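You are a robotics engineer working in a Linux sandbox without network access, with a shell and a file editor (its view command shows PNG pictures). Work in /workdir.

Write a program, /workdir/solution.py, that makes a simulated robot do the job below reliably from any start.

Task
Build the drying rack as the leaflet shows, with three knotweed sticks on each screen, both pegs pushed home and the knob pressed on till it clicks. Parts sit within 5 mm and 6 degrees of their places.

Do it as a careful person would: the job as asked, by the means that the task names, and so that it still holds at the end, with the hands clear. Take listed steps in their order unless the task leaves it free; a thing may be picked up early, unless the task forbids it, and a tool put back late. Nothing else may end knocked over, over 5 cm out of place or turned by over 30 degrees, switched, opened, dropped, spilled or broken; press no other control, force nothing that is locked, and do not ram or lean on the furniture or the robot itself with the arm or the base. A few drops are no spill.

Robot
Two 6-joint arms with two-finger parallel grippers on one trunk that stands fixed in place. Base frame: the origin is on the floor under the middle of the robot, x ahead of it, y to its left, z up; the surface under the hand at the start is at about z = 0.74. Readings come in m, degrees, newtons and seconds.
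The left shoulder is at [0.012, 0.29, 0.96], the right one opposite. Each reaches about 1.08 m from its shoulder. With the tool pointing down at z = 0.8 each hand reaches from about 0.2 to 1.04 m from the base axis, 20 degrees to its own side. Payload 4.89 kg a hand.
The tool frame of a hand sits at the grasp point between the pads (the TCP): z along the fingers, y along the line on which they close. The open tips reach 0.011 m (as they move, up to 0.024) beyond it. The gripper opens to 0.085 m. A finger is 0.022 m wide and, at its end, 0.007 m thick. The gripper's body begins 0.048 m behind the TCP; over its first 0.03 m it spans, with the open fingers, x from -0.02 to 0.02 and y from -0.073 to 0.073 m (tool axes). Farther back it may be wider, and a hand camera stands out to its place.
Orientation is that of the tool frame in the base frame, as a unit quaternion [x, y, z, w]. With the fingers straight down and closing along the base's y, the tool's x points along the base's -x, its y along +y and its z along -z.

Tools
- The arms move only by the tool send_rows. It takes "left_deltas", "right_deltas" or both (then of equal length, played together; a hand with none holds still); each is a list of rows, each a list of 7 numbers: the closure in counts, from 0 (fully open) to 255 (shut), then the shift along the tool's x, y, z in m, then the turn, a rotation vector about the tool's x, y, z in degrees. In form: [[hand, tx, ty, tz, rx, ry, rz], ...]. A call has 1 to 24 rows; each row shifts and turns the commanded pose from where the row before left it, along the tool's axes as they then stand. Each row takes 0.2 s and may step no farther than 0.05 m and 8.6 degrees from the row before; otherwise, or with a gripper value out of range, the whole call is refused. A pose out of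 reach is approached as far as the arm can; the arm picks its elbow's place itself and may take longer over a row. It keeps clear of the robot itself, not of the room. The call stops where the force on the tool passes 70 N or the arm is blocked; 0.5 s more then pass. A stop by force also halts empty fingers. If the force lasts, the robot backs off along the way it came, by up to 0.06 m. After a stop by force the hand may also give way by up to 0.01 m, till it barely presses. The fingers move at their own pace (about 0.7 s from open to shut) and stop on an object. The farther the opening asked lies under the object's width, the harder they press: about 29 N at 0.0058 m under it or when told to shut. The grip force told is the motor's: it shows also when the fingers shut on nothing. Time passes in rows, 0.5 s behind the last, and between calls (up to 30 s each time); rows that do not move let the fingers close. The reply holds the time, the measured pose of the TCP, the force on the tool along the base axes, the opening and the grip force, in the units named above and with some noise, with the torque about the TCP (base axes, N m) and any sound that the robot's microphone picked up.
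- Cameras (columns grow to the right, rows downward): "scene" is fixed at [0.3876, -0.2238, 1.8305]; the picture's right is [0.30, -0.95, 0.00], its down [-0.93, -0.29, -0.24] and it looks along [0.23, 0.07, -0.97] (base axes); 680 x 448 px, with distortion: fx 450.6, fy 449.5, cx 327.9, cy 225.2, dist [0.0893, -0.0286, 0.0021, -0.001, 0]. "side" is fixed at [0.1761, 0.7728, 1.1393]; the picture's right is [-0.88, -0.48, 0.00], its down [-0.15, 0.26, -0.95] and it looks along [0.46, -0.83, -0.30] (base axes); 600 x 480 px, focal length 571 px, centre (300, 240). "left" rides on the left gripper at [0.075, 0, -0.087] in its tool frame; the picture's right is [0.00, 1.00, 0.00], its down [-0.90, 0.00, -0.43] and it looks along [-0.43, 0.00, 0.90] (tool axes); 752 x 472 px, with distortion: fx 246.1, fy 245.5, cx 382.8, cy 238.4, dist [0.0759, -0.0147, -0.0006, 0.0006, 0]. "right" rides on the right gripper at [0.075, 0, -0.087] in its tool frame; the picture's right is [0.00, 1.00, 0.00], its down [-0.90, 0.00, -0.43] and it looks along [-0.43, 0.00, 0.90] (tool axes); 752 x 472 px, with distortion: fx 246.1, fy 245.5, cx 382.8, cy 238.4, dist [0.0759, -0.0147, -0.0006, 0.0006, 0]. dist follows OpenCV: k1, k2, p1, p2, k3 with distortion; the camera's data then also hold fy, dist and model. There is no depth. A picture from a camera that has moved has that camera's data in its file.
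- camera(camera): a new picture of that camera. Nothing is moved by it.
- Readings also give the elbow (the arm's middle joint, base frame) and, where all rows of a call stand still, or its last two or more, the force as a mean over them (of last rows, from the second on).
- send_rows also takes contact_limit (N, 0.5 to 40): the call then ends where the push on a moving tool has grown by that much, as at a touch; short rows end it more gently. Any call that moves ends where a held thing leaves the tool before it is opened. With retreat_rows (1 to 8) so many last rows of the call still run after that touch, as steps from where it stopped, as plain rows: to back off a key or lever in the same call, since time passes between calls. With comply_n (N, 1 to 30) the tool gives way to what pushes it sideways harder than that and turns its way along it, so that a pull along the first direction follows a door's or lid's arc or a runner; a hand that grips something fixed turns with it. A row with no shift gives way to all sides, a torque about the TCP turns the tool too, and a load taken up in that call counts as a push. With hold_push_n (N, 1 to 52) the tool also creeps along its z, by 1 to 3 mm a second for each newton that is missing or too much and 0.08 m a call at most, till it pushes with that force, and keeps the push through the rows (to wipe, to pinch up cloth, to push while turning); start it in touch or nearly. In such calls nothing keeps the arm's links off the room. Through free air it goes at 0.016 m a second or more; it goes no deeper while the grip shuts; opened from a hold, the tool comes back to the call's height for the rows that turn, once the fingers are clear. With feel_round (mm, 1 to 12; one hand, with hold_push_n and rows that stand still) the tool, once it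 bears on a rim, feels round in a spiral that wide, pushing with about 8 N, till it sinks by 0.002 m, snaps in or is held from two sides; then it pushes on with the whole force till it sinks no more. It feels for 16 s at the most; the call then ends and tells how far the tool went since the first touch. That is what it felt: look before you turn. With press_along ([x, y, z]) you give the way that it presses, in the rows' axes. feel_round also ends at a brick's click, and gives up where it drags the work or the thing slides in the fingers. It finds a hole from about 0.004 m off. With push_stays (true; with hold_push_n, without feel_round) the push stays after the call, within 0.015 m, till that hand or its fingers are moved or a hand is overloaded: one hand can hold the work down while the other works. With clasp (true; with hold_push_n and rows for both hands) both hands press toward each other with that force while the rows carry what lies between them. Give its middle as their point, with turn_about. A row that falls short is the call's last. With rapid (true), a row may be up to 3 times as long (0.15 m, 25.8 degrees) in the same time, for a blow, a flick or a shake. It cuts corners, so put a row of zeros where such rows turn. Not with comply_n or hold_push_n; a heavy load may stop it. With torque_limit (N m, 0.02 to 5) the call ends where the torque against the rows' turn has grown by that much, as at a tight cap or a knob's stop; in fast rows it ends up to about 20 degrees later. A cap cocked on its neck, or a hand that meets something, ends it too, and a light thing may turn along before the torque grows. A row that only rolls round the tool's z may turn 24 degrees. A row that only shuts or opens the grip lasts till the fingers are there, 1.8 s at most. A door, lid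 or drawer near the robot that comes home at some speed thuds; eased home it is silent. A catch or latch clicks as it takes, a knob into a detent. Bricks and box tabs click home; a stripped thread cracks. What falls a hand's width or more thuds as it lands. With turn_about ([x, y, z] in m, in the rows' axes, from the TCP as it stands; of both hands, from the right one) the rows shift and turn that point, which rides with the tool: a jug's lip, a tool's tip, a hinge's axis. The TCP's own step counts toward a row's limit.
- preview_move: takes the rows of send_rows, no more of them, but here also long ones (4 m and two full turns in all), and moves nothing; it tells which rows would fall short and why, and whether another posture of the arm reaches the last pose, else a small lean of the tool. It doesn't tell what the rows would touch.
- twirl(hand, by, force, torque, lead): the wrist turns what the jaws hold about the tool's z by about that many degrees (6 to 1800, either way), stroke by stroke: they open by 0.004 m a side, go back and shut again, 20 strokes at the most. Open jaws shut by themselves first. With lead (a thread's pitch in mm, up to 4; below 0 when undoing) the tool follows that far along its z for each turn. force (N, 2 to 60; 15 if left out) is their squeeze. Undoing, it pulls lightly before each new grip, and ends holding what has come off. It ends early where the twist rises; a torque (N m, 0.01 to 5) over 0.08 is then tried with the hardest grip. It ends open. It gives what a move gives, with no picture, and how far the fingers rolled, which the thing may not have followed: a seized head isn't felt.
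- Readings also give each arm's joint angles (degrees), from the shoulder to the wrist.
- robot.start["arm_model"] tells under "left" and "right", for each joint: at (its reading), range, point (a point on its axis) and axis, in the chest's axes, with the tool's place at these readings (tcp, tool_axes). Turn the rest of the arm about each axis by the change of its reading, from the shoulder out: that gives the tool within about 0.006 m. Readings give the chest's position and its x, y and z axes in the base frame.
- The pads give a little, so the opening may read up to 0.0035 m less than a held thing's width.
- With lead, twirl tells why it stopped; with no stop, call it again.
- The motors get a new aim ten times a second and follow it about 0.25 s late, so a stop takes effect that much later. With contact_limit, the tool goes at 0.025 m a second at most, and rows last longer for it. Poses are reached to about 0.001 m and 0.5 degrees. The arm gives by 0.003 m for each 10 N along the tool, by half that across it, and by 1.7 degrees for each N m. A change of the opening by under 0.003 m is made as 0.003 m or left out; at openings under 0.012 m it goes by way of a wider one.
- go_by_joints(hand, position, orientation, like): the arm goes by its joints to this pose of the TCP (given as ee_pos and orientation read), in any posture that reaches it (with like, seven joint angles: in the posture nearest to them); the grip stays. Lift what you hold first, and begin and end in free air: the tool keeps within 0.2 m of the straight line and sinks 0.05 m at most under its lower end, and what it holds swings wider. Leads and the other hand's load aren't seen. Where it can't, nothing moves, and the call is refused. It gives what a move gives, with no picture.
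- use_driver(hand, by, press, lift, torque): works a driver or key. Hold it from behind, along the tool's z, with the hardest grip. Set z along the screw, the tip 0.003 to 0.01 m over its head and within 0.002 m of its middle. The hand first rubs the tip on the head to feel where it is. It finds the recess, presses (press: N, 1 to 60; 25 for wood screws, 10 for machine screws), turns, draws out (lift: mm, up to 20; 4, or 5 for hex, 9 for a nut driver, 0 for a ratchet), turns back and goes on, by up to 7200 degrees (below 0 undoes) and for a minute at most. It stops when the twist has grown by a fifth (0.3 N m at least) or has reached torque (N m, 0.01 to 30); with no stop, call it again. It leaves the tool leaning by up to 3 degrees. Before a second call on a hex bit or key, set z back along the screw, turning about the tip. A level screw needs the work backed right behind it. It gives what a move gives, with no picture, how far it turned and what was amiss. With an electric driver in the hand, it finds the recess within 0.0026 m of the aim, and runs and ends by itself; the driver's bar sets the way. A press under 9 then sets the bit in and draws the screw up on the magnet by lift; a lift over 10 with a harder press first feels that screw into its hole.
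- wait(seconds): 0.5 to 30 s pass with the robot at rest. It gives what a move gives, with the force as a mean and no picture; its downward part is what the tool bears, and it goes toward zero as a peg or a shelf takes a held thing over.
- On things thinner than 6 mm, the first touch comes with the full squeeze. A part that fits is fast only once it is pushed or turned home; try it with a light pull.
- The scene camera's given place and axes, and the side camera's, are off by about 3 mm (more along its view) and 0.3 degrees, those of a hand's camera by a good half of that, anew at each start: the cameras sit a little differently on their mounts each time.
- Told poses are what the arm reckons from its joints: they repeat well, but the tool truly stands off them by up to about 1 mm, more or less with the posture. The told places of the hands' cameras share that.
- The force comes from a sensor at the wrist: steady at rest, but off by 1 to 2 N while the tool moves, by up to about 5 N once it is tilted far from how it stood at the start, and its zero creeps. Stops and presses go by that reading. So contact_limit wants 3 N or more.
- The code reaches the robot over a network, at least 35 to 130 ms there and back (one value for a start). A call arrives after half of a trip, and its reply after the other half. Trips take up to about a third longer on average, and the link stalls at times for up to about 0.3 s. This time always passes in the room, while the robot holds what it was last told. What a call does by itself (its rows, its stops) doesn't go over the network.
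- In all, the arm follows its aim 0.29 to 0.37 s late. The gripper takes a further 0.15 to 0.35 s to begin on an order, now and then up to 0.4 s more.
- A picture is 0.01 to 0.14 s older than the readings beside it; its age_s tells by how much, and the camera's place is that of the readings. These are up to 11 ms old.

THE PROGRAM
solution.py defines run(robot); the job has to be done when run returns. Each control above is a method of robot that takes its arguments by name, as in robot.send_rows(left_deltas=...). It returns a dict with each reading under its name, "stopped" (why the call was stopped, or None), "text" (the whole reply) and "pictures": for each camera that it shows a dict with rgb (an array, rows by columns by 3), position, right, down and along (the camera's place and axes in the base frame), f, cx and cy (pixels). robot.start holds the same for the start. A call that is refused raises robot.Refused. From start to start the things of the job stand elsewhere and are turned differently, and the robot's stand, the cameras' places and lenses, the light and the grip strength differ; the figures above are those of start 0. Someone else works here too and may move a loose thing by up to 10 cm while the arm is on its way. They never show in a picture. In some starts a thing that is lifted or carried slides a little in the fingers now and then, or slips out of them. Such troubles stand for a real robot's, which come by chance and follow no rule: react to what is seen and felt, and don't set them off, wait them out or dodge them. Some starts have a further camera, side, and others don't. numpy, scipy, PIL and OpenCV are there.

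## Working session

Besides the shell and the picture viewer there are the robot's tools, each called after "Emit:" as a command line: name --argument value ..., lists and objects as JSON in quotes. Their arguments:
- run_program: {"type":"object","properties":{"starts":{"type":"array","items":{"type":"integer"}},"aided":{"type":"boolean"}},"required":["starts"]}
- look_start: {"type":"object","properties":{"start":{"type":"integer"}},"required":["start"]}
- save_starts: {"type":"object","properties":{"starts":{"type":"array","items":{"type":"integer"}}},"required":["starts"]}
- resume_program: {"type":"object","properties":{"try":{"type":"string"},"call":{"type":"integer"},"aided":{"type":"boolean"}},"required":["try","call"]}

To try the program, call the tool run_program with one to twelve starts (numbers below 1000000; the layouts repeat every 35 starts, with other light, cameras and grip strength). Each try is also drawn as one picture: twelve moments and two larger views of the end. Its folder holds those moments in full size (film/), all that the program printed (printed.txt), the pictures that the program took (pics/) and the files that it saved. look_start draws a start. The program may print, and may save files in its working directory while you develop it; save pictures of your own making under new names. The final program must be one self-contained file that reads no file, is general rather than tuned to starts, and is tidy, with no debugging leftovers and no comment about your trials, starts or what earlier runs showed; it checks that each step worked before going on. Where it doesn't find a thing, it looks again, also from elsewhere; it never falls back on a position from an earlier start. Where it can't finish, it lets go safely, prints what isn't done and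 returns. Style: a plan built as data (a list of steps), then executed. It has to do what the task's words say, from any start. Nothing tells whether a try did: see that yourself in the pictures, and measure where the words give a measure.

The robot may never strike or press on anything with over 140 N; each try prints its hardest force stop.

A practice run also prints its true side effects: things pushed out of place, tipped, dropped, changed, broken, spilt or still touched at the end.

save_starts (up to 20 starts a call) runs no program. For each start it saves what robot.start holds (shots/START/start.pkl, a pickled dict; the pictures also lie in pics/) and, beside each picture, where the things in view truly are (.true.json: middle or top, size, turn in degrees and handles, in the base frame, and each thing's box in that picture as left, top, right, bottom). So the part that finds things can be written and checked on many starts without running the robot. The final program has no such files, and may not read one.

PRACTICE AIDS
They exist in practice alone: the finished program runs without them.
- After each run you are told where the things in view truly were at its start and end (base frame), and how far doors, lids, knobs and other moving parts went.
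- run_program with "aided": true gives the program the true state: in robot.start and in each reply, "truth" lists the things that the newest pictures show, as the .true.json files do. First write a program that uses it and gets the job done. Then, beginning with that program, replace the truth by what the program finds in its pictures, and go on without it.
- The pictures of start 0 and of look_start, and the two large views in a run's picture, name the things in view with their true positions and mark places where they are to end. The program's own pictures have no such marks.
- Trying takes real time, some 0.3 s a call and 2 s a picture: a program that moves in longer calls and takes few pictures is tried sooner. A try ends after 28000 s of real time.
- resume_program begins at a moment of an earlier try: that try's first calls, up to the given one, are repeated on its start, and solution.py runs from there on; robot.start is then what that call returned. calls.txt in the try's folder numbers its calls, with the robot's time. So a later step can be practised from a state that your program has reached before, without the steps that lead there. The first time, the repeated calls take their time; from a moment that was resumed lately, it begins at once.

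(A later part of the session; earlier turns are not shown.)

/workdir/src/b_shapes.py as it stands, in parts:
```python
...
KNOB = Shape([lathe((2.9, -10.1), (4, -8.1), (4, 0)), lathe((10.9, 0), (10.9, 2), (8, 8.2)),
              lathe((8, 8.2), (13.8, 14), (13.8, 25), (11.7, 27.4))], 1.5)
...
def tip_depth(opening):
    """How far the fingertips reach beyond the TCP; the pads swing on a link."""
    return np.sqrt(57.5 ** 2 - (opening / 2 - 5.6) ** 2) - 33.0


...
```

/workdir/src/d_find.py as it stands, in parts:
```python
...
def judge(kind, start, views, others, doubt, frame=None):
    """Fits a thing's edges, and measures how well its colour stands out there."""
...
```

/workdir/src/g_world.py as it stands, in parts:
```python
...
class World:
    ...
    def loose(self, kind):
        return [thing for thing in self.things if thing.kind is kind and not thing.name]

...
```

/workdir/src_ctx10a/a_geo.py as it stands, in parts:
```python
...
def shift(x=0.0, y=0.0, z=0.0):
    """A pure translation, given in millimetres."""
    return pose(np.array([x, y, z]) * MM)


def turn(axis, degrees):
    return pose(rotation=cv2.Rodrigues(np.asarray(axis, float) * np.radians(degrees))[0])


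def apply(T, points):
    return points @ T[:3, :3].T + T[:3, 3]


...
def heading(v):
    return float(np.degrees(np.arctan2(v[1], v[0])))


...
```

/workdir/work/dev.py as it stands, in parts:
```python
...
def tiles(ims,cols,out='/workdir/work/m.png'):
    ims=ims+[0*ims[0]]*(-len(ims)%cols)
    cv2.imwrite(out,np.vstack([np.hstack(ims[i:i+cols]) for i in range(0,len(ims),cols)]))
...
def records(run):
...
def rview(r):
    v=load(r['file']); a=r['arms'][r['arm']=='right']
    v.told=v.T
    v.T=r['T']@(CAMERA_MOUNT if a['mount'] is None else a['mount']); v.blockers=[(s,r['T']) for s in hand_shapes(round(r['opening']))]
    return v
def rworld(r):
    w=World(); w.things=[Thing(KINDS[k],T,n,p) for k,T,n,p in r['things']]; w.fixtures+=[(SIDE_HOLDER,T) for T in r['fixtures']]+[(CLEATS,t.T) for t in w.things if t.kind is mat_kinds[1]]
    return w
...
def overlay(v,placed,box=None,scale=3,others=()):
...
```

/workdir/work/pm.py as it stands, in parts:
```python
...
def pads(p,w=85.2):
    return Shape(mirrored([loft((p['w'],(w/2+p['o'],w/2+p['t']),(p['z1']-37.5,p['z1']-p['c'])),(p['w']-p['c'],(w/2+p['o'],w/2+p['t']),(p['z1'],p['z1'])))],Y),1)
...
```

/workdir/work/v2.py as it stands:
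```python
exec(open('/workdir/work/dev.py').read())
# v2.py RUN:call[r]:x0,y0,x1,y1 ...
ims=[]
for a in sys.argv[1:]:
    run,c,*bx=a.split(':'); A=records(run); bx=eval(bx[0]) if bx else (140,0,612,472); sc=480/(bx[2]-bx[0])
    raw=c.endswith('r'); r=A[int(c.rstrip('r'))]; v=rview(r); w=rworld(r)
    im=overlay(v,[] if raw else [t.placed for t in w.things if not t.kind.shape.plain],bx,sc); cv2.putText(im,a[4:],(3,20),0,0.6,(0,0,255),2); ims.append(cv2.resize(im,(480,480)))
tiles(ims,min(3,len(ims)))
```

```bash
cd /workdir; cat work/lg.sh; awk '/STEP fit the knob/{f=1} f' runs/032_start406/log.txt | grep -v " pic \|TEXT\|preview" | cut -c1-175 | head -75
```

```text
#!/bin/bash
# compact log: lg.sh RUN [pattern]
grep -E "${2:-STEP|choice|seated|INSEAT|check|STOP|TEXT|SETBACK|END|Error|Traceback}" /workdir/runs/$1/log.txt | cut -c1-${3:-170}
[435] STEP fit the knob cpu 121 real 1345
[435] choice left wanted 1.4 rank 4 0 -68 spin 1 opening 43.6 seat 0
[436]   mv l 1  t 711.8 [643.1, -173.9, 1008.8] err [-0.0, -0.1, 0.1] 0.04 F [0.1, 0.4, -0.6] w 43.2 M [-0.06, 0.01, -0.01] 
[438]   mv l 24  t 717.5 [696.1, 43.5, 1010.8] err [0.2, -0.4, 0.9] 0.27 F [-0.5, 0.7, -0.2] w 43.2 M [-0.09, -0.06, 0.01] 
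[439]   mv l 24  t 723.0 [667.3, 245.9, 1010.1] err [-0.4, -0.1, 0.2] 0.11 F [-1.3, 0.2, 0.9] w 43.2 M [-0.03, -0.22, 0.01] 
[440]   mv l 24  t 728.4 [603.8, 369.6, 815.1] err [0.7, 0.1, 1.0] 0.14 F [-1.5, 0.5, 0.4] w 43.2 M [-0.05, -0.21, 0.02] 
[441] refit knob e0.62 c0.59 n114 at [554.3, 379.3, 755.5] h169.0 d[0.2, 1.2, -0.5] r[0.2, 0.3, 0.5]
[441] refit knob e0.62 c0.59 n115 at [554.2, 379.3, 755.5] h166.5 d[0.1, 1.1, -0.5] r[0.6, 0.5, 0.6]
[441] refit knob e0.34 c0.62 n179 at [583.2, 372.3, 756.1] h-13.3 d[29.1, -5.9, 0.1] r[0.2, -0.3, 175.0]
[441] located e0.62 c0.59 n114 at [554.3, 379.3, 755.5] h169.0 d[0.2, 1.2, -0.5] r[0.2, 0.3, 0.5]
[441] settled e0.00 c0.00 n0 at [555.4, 379.1, 756.2] h170.5 d[1.1, -0.2, 0.7] r[-0.2, -0.3, 0.0]
[442]   mv l 1  t 729.9 [593.0, 373.5, 792.0] err [0.1, 0.6, -0.2] 0.15 F [-0.7, 0.6, 0.9] w 43.2 M [-0.07, -0.16, 0.05] 
[443]   mv l 1 {'contact_limit': 6} t 731.6 [581.4, 375.1, 770.7] err [0.1, 0.3, 0.5] 0.14 F [-0.9, 0.7, 0.6] w 43.2 M [-0.09, -0.16, 0.05] 
[444]   mv l 1  t 733.8 [581.5, 375.1, 771.0] err [0.1, 0.2, 0.7] 0.09 F [-1.4, 0.9, 0.8] w 27.5 M [-0.12, -0.23, 0.07] 
[445]   mv l 2  t 734.8 [582.2, 375.4, 820.8] err [0.7, 0.3, -0.2] 0.0 F [-1.5, 1.1, -0.4] w 27.5 M [-0.13, -0.18, 0.05] 
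[446] refit knob e0.66 c0.52 n76 at [556.3, 379.8, 805.8] h170.7 d[0.0, -0.0, -1.0] r[-0.1, -0.2, -0.1]
[446] refit knob e0.66 c0.52 n76 at [556.1, 379.8, 805.7] h170.7 d[-0.1, -0.0, -1.1] r[-0.1, -0.4, -0.0]
[446] refit knob e0.66 c0.52 n76 at [556.1, 379.8, 805.7] h170.7 d[-0.2, -0.0, -1.2] r[-0.1, -0.5, -0.0]
[446] load [ 1.  -0.   0.1  0.1 -0.2 -0. ] 0.66
[448]   mv l 24  t 740.9 [716.9, -160.0, 1013.7] err [-0.1, -0.1, -1.5] 0.08 F [0.1, 1.4, -0.6] w 27.5 M [-0.19, -0.11, -0.11] 
[449]   mv l 2  t 742.0 [716.9, -159.8, 983.9] err [-0.1, 0.1, -1.3] 0.08 F [0.1, 0.8, 0.2] w 27.5 M [-0.02, -0.1, -0.09] 
[450] refit knob e0.46 c0.67 n77 at [716.1, -177.4, 959.2] h-92.2 d[-0.2, -0.0, -0.0] r[0.0, -0.0, -0.0]
[450] refit knob e0.46 c0.68 n77 at [716.1, -177.4, 959.0] h-92.2 d[-0.2, -0.0, -0.3] r[0.6, -0.1, -0.0]
[450] refit knob e0.45 c0.71 n80 at [716.5, -178.4, 957.7] h-92.1 d[0.3, -1.1, -1.6] r[-4.9, 0.1, 0.0]
[450] load [ 1.1  0.3 -1.6  0.1 -4.9  0. ] 0.45
[450] rack e0.47 c0.00 n248 at [716.3, -178.6, 771.4] h177.7 d[0.0, -1.2, -0.6] r[0.1, 0.0, -0.1]
[450] refit rail e0.38 c0.39 n149 at [716.3, -178.5, 913.3] h177.8 d[-0.0, 0.0, -0.2] r[0.1, 0.0, 0.1]
[450] hole e0.88 c0.00 n44 at [716.3, -178.5, 925.5] h177.7 d[0.0, 0.1, -0.0] r[0.0, 0.0, -0.0]
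[451]   mv l 1 {'contact_limit': 4} t 743.7 [716.4, -162.4, 967.8] err [-0.3, -0.2, -0.5] 0.35 F [0.4, 1.2, -0.3] w 27.5 M [-0.14, -0.1, -0.11] 
[452] refit knob e0.43 c0.68 n73 at [715.8, -179.5, 940.4] h-92.1 d[-0.1, -0.9, 0.3] r[-0.1, -0.0, -0.0]
[452] refit knob e0.44 c0.68 n73 at [715.7, -179.9, 940.5] h-92.1 d[-0.2, -1.3, 0.5] r[-1.2, 0.1, 0.0]
[452] refit knob e0.44 c0.67 n72 at [715.7, -180.1, 940.5] h-92.1 d[-0.2, -1.5, 0.5] r[-2.1, 0.1, 0.0]
[452] load [ 1.  -0.1  0.4  0.  -0.1 -0. ] 0.43
[452] rack e0.48 c0.00 n264 at [716.2, -178.3, 771.2] h177.8 d[-0.1, 0.3, -0.8] r[0.1, -0.0, 0.1]
[452] refit rail e0.39 c0.46 n145 at [716.2, -178.2, 913.3] h177.9 d[0.0, 0.1, -0.2] r[0.0, 0.0, 0.1]
[452] hole e0.00 c0.00 n0 at [716.2, -178.2, 925.3] h177.9 d[0.0, 0.0, 0.0] r[-0.0, -0.0, 0.0]
[453]   mv l 1 {'contact_limit': 4} t 745.0 [717.4, -161.0, 967.9] err [0.7, 0.1, 0.1] 0.27 F [0.5, 0.9, 0.1] w 27.5 M [-0.07, -0.1, -0.13] 
[454]   mv l 8 {'contact_limit': 4} t 746.6 [716.5, -161.4, 963.8] err [-0.2, -0.3, 11.0] 0.29 F [0.7, 1.0, 1.2] w 27.5 M [-0.14, -0.08, -0.15] STOP stopped in row 5 (left han
[454] seated [ 9.9  0.2 -4.7 -0.1 -0.5  5.1]
[455]   mv l 1 {'contact_limit': 12} t 747.5 [717.6, -161.2, 967.9] err [0.9, -0.1, 0.1] 0.35 F [0.1, 1.2, -0.5] w 27.5 M [-0.15, -0.1, -0.1] 
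[456] refit knob e0.45 c0.69 n72 at [716.9, -178.5, 940.4] h-92.2 d[-0.1, -0.2, -0.0] r[-0.1, -0.0, -0.0]
[456] refit knob e0.45 c0.69 n72 at [716.8, -178.9, 940.0] h-92.2 d[-0.1, -0.6, -0.4] r[-0.7, 0.0, -0.0]
[456] refit knob e0.44 c0.69 n72 at [716.8, -179.0, 940.0] h-92.2 d[-0.1, -0.7, -0.4] r[-1.1, 0.0, 0.0]
[456] load [ 0.2 -0.1 -0.   0.  -0.1 -0. ] 0.45
[456] rack e0.47 c0.00 n276 at [716.4, -178.5, 771.3] h177.8 d[0.2, -0.2, -0.7] r[0.1, 0.0, -0.0]
[456] refit rail e0.41 c0.48 n157 at [716.5, -178.4, 913.4] h177.9 d[0.1, 0.1, -0.1] r[-0.0, 0.0, 0.2]
[456] hole e0.00 c0.00 n0 at [716.5, -178.4, 925.4] h177.9 d[0.0, 0.0, 0.0] r[-0.0, 0.0, -0.0]
[457]   mv l 1 {'contact_limit': 4} t 748.8 [717.6, -161.2, 967.7] err [0.5, -0.1, -0.2] 0.38 F [0.3, 1.3, -0.7] w 27.5 M [-0.2, -0.09, -0.12] 
[458]   mv l 8 {'contact_limit': 4} t 750.4 [716.7, -161.2, 963.8] err [-0.4, -0.1, 10.9] 0.33 F [0.1, 1.2, 0.4] w 27.5 M [-0.22, -0.12, -0.07] STOP stopped in row 5 (left han
[458] seated [ 9.7  0.4 -4.9  5.4  0.4  2.3]
[459]   mv l 1 {'contact_limit': 12} t 751.2 [717.1, -160.9, 968.0] err [0.0, 0.2, 0.1] 0.46 F [0.1, 1.0, -1.2] w 27.5 M [-0.24, -0.1, -0.09] 
[460] refit knob e0.44 c0.68 n72 at [716.3, -178.1, 940.3] h-92.2 d[-0.0, -0.0, -0.1] r[-0.0, -0.0, -0.0]
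[460] refit knob e0.44 c0.68 n72 at [716.3, -178.5, 939.9] h-92.2 d[-0.1, -0.4, -0.5] r[-0.7, 0.0, 0.0]
[460] refit knob e0.44 c0.68 n72 at [716.3, -178.6, 939.8] h-92.2 d[-0.1, -0.6, -0.6] r[-1.0, 0.0, 0.0]
[460] load [ 0.  -0.  -0.1  0.  -0.  -0. ] 0.44
[460] rack e0.46 c0.00 n272 at [716.5, -178.2, 771.3] h177.8 d[0.1, 0.2, -0.7] r[0.0, -0.0, -0.0]
[460] refit rail e0.40 c0.47 n157 at [716.6, -178.2, 913.4] h177.9 d[0.1, 0.1, -0.1] r[-0.0, 0.0, 0.1]
[460] hole e0.00 c0.00 n0 at [716.6, -178.1, 925.4] h177.9 d[0.0, 0.0, 0.0] r[-0.0, -0.0, -0.0]
[461]   mv l 1 {'contact_limit': 4} t 752.5 [717.0, -162.1, 967.8] err [-0.2, 0.2, -0.2] 0.46 F [-0.1, 1.0, -0.8] w 27.5 M [-0.2, -0.11, -0.07] 
[462]   mv l 8 {'contact_limit': 4} t 754.1 [717.1, -162.1, 963.7] err [-0.0, 0.2, 10.7] 0.3 F [0.3, 0.4, 1.4] w 27.5 M [-0.11, -0.1, -0.12] STOP stopped in row 5 (left hand):
[462] seated [ 9.4  0.1 -5.1  0.6  0.9  5.1]
[463]   mv l 1 {'contact_limit': 12} t 755.0 [718.0, -160.9, 967.5] err [0.8, -0.1, -0.5] 0.48 F [0.4, 0.6, -0.9] w 27.5 M [-0.17, -0.1, -0.14] 
[464] refit knob e0.45 c0.68 n72 at [717.4, -178.2, 939.8] h-91.8 d[-0.0, -0.1, -0.1] r[-0.0, -0.0, -0.0]
[464] refit knob e0.45 c0.69 n73 at [717.3, -178.5, 939.4] h-91.8 d[-0.0, -0.4, -0.4] r[-0.6, 0.0, 0.0]
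[464] refit knob e0.45 c0.69 n73 at [717.3, -178.6, 939.2] h-91.8 d[-0.0, -0.5, -0.6] r[-0.6, 0.0, 0.0]
[464] load [ 0.1 -0.  -0.1  0.  -0.  -0. ] 0.45
[464] rack e0.46 c0.00 n280 at [716.6, -178.3, 771.2] h177.8 d[0.1, -0.1, -0.8] r[0.1, 0.0, 0.0]
[464] refit rail e0.39 c0.43 n157 at [716.7, -178.3, 913.4] h177.9 d[0.1, 0.1, -0.1] r[-0.0, 0.0, 0.1]
[464] hole e0.00 c0.00 n0 at [716.7, -178.3, 925.4] h177.9 d[0.0, 0.0, 0.0] r[0.0, 0.0, 0.0]
[465]   mv l 1 {'contact_limit': 4} t 756.3 [717.5, -159.9, 968.1] err [0.2, -0.5, 0.1] 0.29 F [0.6, 1.6, -0.7] w 27.5 M [-0.21, -0.07, -0.16] 
[466]   mv l 8 {'contact_limit': 4} t 757.9 [717.5, -159.6, 964.0] err [0.2, -0.2, 11.0] 0.29 F [0.6, 0.7, -0.1] w 27.5 M [-0.2, -0.08, -0.13] STOP stopped in row 5 (left hand
[466] seated [ 9.8 -0.2 -4.9  2.7 -1.  -4.2]
[467]   mv l 1 {'contact_limit': 12} t 758.8 [717.6, -160.7, 968.0] err [0.3, 0.2, -0.0] 0.38 F [0.7, 0.9, -0.7] w 27.5 M [-0.17, -0.07, -0.17] 
[468] refit knob e0.45 c0.67 n72 at [716.8, -178.0, 940.2] h-92.4 d[-0.0, -0.0, -0.1] r[-0.0, -0.0, -0.0]
[468] refit knob e0.45 c0.68 n73 at [716.7, -178.2, 939.8] h-92.4 d[-0.1, -0.2, -0.5] r[-0.0, -0.0, -0.0]
```

```bash
cd /workdir; python work/v2.py 032_start406:446:296,170,456,330 032_start406:450:296,170,456,330 032_start406:452:296,170,456,330 032_start406:446r:296,170,456,330 032_start406:450r:296,170,456,330 032_start406:464r:296,170,456,330; grep -h "seated\|load \[" runs/032_start406/log.txt | tail -17 | cut -c1-100
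```

```text
[456] load [ 0.2 -0.1 -0.   0.  -0.1 -0. ] 0.45
[458] seated [ 9.7  0.4 -4.9  5.4  0.4  2.3]
[460] load [ 0.  -0.  -0.1  0.  -0.  -0. ] 0.44
[462] seated [ 9.4  0.1 -5.1  0.6  0.9  5.1]
[464] load [ 0.1 -0.  -0.1  0.  -0.  -0. ] 0.45
[466] seated [ 9.8 -0.2 -4.9  2.7 -1.  -4.2]
[468] load [ 0.3 -0.1 -0.6  0.  -0.  -0. ] 0.46
[470] seated [ 8.6  0.3 -4.9 -0.7 -1.4  4.7]
[472] load [ 0.1 -0.   0.   0.   0.  -0. ] 0.46
[474] seated [ 9.3  0.2 -4.4 -6.1  1.8  0.3]
[476] load [ 0.1 -0.1  0.   0.  -0.  -0. ] 0.46
[478] seated [ 8.9  0.5 -4.6  0.3  1.5 -3.1]
[480] load [0. 0. 0. 0. 0. 0.] 0.45
[482] seated [ 9.1  0.1 -4.7  3.4  2.7 -3.2]
[487] load [-0.8 -0.2  0.1  0.   2.5 -0. ] 0.67
[489] load [ 0.  -0.   0.   0.  -0.1  0. ] 0.65
[491] seated [ 0.3  0.2 -0.1  4.6 -0.8  2.4]
```

View /workdir/work/m.png

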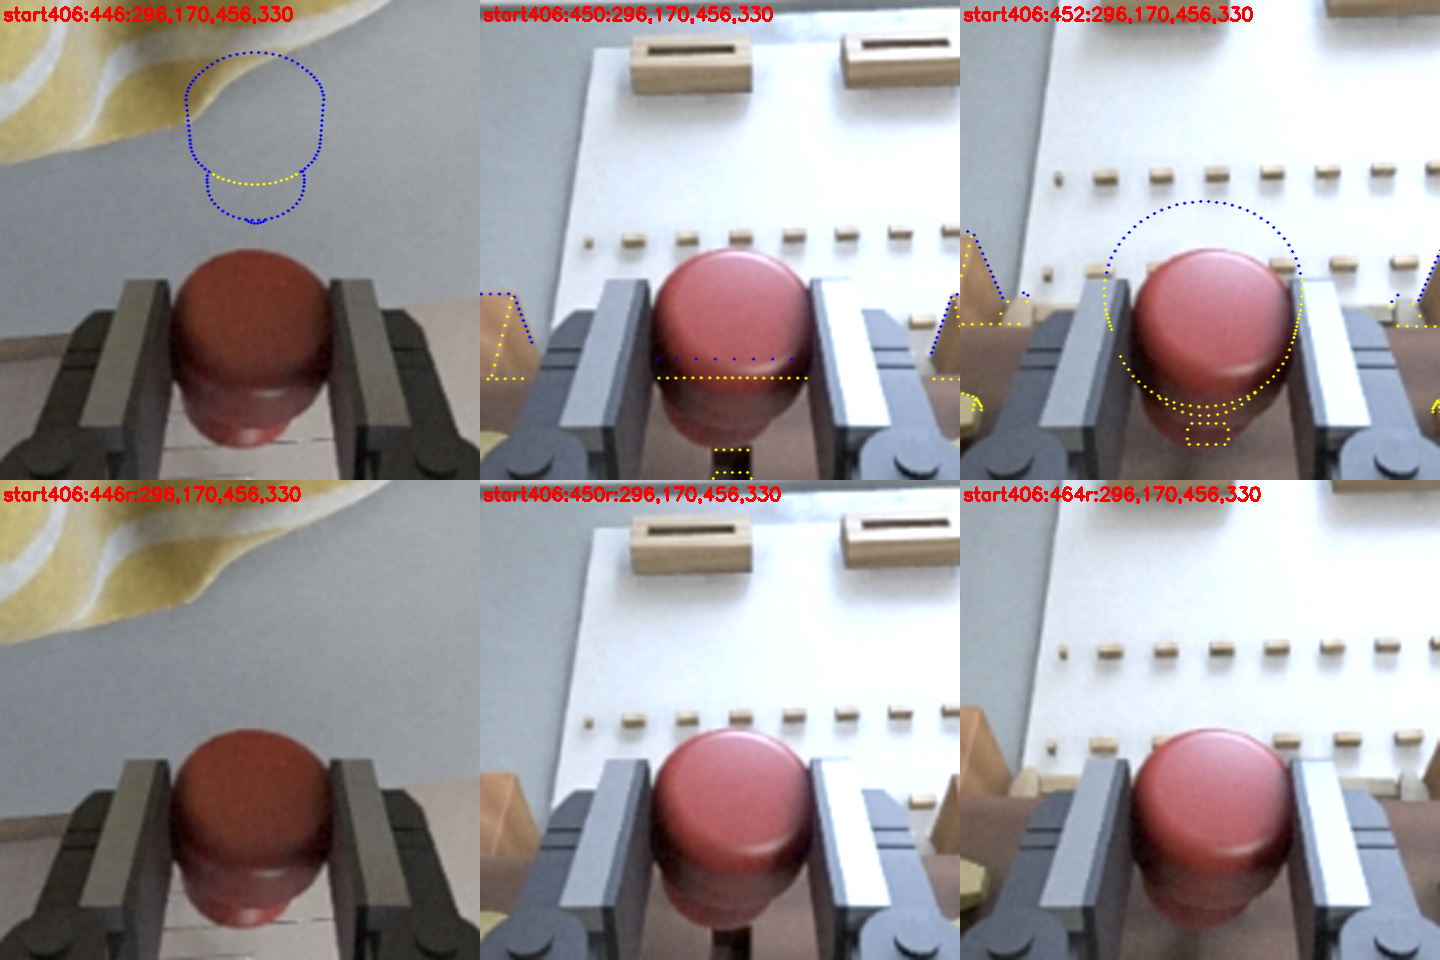

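```bash
cd /workdir; grep "mv l 8" runs/032_start406/log.txt | tail -9 | cut -c1-130; cat > /tmp/x.py <<'EOF'
exec(open('/workdir/work/dev.py').read())
note=lambda *a:None
A=records('032_start406'); ims=[]
for c in (446,450,464,487,489):
    r=A[c]; v=rview(r); H=A[446]['arms'][0]['in_hand']; T=r['T']@H; pads=r['T']@shift(z=tip_depth(27.5)-8)
    for tilt in (-8,0,8):
        S=pads@turn(Y,tilt)@inv(pads)@T
        f=judge(knob_kind,S,[v],[],(2,0.3,2,0.3,4,0.3),pads)
        D=inv(r['T'])@f.T
        print(c,tilt,'e%.2f n%d'%(f.edges,f.count),'pin',(apply(D,np.array([0,0,-0.010]))*1000).round(1),'head',(apply(D,np.array([0,0,0.02]))*1000).round(1),'axis',round(heading(D[[2,0],2]),1))
    ims.append(cv2.resize(overlay(v,[(KNOB,T)],(326,230,426,330),4),(400,400)))
print('nominal',(apply(H,np.array([0,0,-0.010]))*1000).round(1),(apply(H,np.array([0,0,0.02]))*1000).round(1),heading(H[[2,0],2]))
r=A[441]; v=rview(r); w=rworld(A[446]); k=w.loose(knob_kind)[0]; ims.append(cv2.resize(overlay(v,[k.placed],(326,160,426,260),4),(400,400)))
tiles(ims,3)
EOF
python /tmp/x.py
```

```text
[454]   mv l 8 {'contact_limit': 4} t 746.6 [716.5, -161.4, 963.8] err [-0.2, -0.3, 11.0] 0.29 F [0.7, 1.0, 1.2] w 27.5 M [-0.14, 
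[458]   mv l 8 {'contact_limit': 4} t 750.4 [716.7, -161.2, 963.8] err [-0.4, -0.1, 10.9] 0.33 F [0.1, 1.2, 0.4] w 27.5 M [-0.22, 
[462]   mv l 8 {'contact_limit': 4} t 754.1 [717.1, -162.1, 963.7] err [-0.0, 0.2, 10.7] 0.3 F [0.3, 0.4, 1.4] w 27.5 M [-0.11, -0
[466]   mv l 8 {'contact_limit': 4} t 757.9 [717.5, -159.6, 964.0] err [0.2, -0.2, 11.0] 0.29 F [0.6, 0.7, -0.1] w 27.5 M [-0.2, -
[470]   mv l 8 {'contact_limit': 4} t 761.7 [715.2, -160.2, 963.7] err [-0.3, 0.4, 9.9] 0.29 F [0.6, 0.4, 0.1] w 27.5 M [-0.17, -0
[474]   mv l 8 {'contact_limit': 4} t 765.7 [718.5, -160.6, 963.9] err [-0.2, -0.4, 10.3] 0.36 F [0.6, 0.6, 0.6] w 27.5 M [-0.18, 
[478]   mv l 8 {'contact_limit': 4} t 769.5 [716.7, -163.1, 963.6] err [-0.5, -0.0, 10.0] 0.2 F [0.6, 0.7, 1.3] w 27.5 M [-0.1, -0
[482]   mv l 8 {'contact_limit': 4} t 773.5 [717.3, -157.3, 964.0] err [-0.0, -0.0, 10.3] 0.31 F [0.6, 0.4, 0.4] w 27.5 M [-0.14, 
[491]   mv l 8 {'contact_limit': 3.5} t 787.7 [584.6, 374.7, 772.3] err [0.3, -0.3, -0.0] 0.3 F [-1.9, 1.0, 0.5] w 27.5 M [-0.13, 
446 -8 e0.65 n76 pin [-25.8   0.   29.3] head [ 2.1  0.  18.4] axis 111.4
446 0 e0.66 n76 pin [-25.6   0.   29.7] head [ 2.1  0.  18.2] axis 112.5
446 8 e0.66 n75 pin [-25.4   0.1  30. ] head [ 2.1  0.1 18.1] axis 113.5
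450 -8 e0.51 n78 pin [-26.9  -0.4  29.9] head [ 0.9 -0.4 18.6] axis 112.2
450 0 e0.52 n79 pin [-25.5  -0.4  30.4] head [ 1.4 -0.4 17. ] axis 116.6
450 8 e0.53 n79 pin [-24.7  -0.4  30.7] head [ 1.6 -0.4 16.2] axis 118.9
464 -8 e0.49 n76 pin [-26.1  -0.2  29.6] head [ 1.8 -0.1 18.5] axis 111.7
464 0 e0.51 n75 pin [-24.9  -0.3  31.1] head [ 1.9 -0.3 17.8] axis 116.4
464 8 e0.49 n76 pin [-23.6  -0.3  31.8] head [ 2.2 -0.3 16.6] axis 120.4
487 -8 e0.65 n76 pin [-25.9   0.2  29.8] head [ 2.   0.2 18.6] axis 112.0
487 0 e0.66 n75 pin [-25.5   0.2  30.4] head [ 2.   0.2 18.4] axis 113.6
487 8 e0.64 n73 pin [-24.7  -0.1  30.3] head [ 2.4 -0.1 17.4] axis 115.5
489 -8 e0.64 n77 pin [-25.8  -0.   28.7] head [ 2.3  0.  18.2] axis 110.5
489 0 e0.64 n77 pin [-25.5  -0.1  29. ] head [ 2.4 -0.  17.9] axis 111.7
489 8 e0.65 n77 pin [-25.2  -0.1  29.4] head [ 2.4 -0.1 17.6] axis 113.1
nominal [-26.   -0.   28.4] [ 1.9  0.  17.2] 112.0
```

View /workdir/work/m.png

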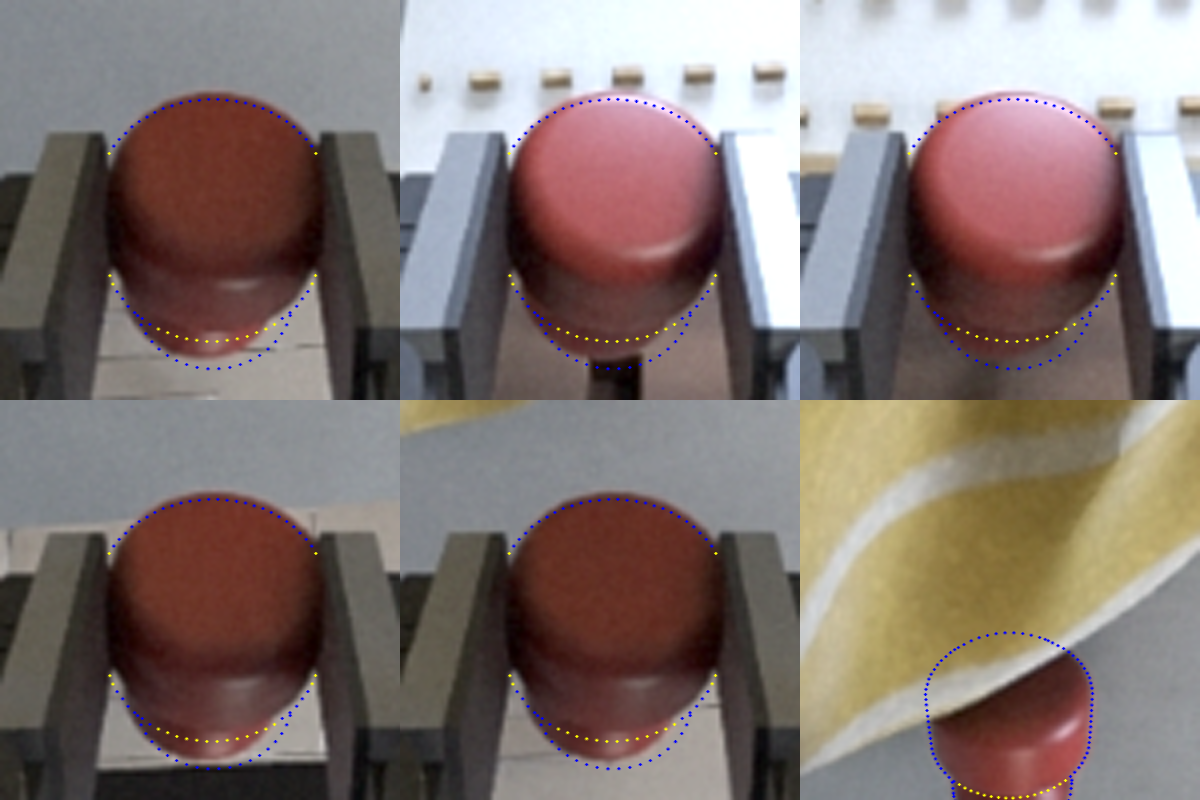

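```bash
cd /workdir; ls; wc -l src/*
```

```text
pics
runs
shots
solution.py
src
src_ctx10a
src_ctx6
src_ctx7
src_ctx8
src_ctx9
start0
work
   207 src/a_geo.py
    95 src/b_shapes.py
   288 src/c_vis.py
   268 src/d_find.py
   169 src/e_arm.py
   167 src/f_plan.py
   235 src/g_world.py
   264 src/h_choose.py
   236 src/i_look.py
   346 src/j_job.py
   201 src/z_dev.py
  2476 total
```

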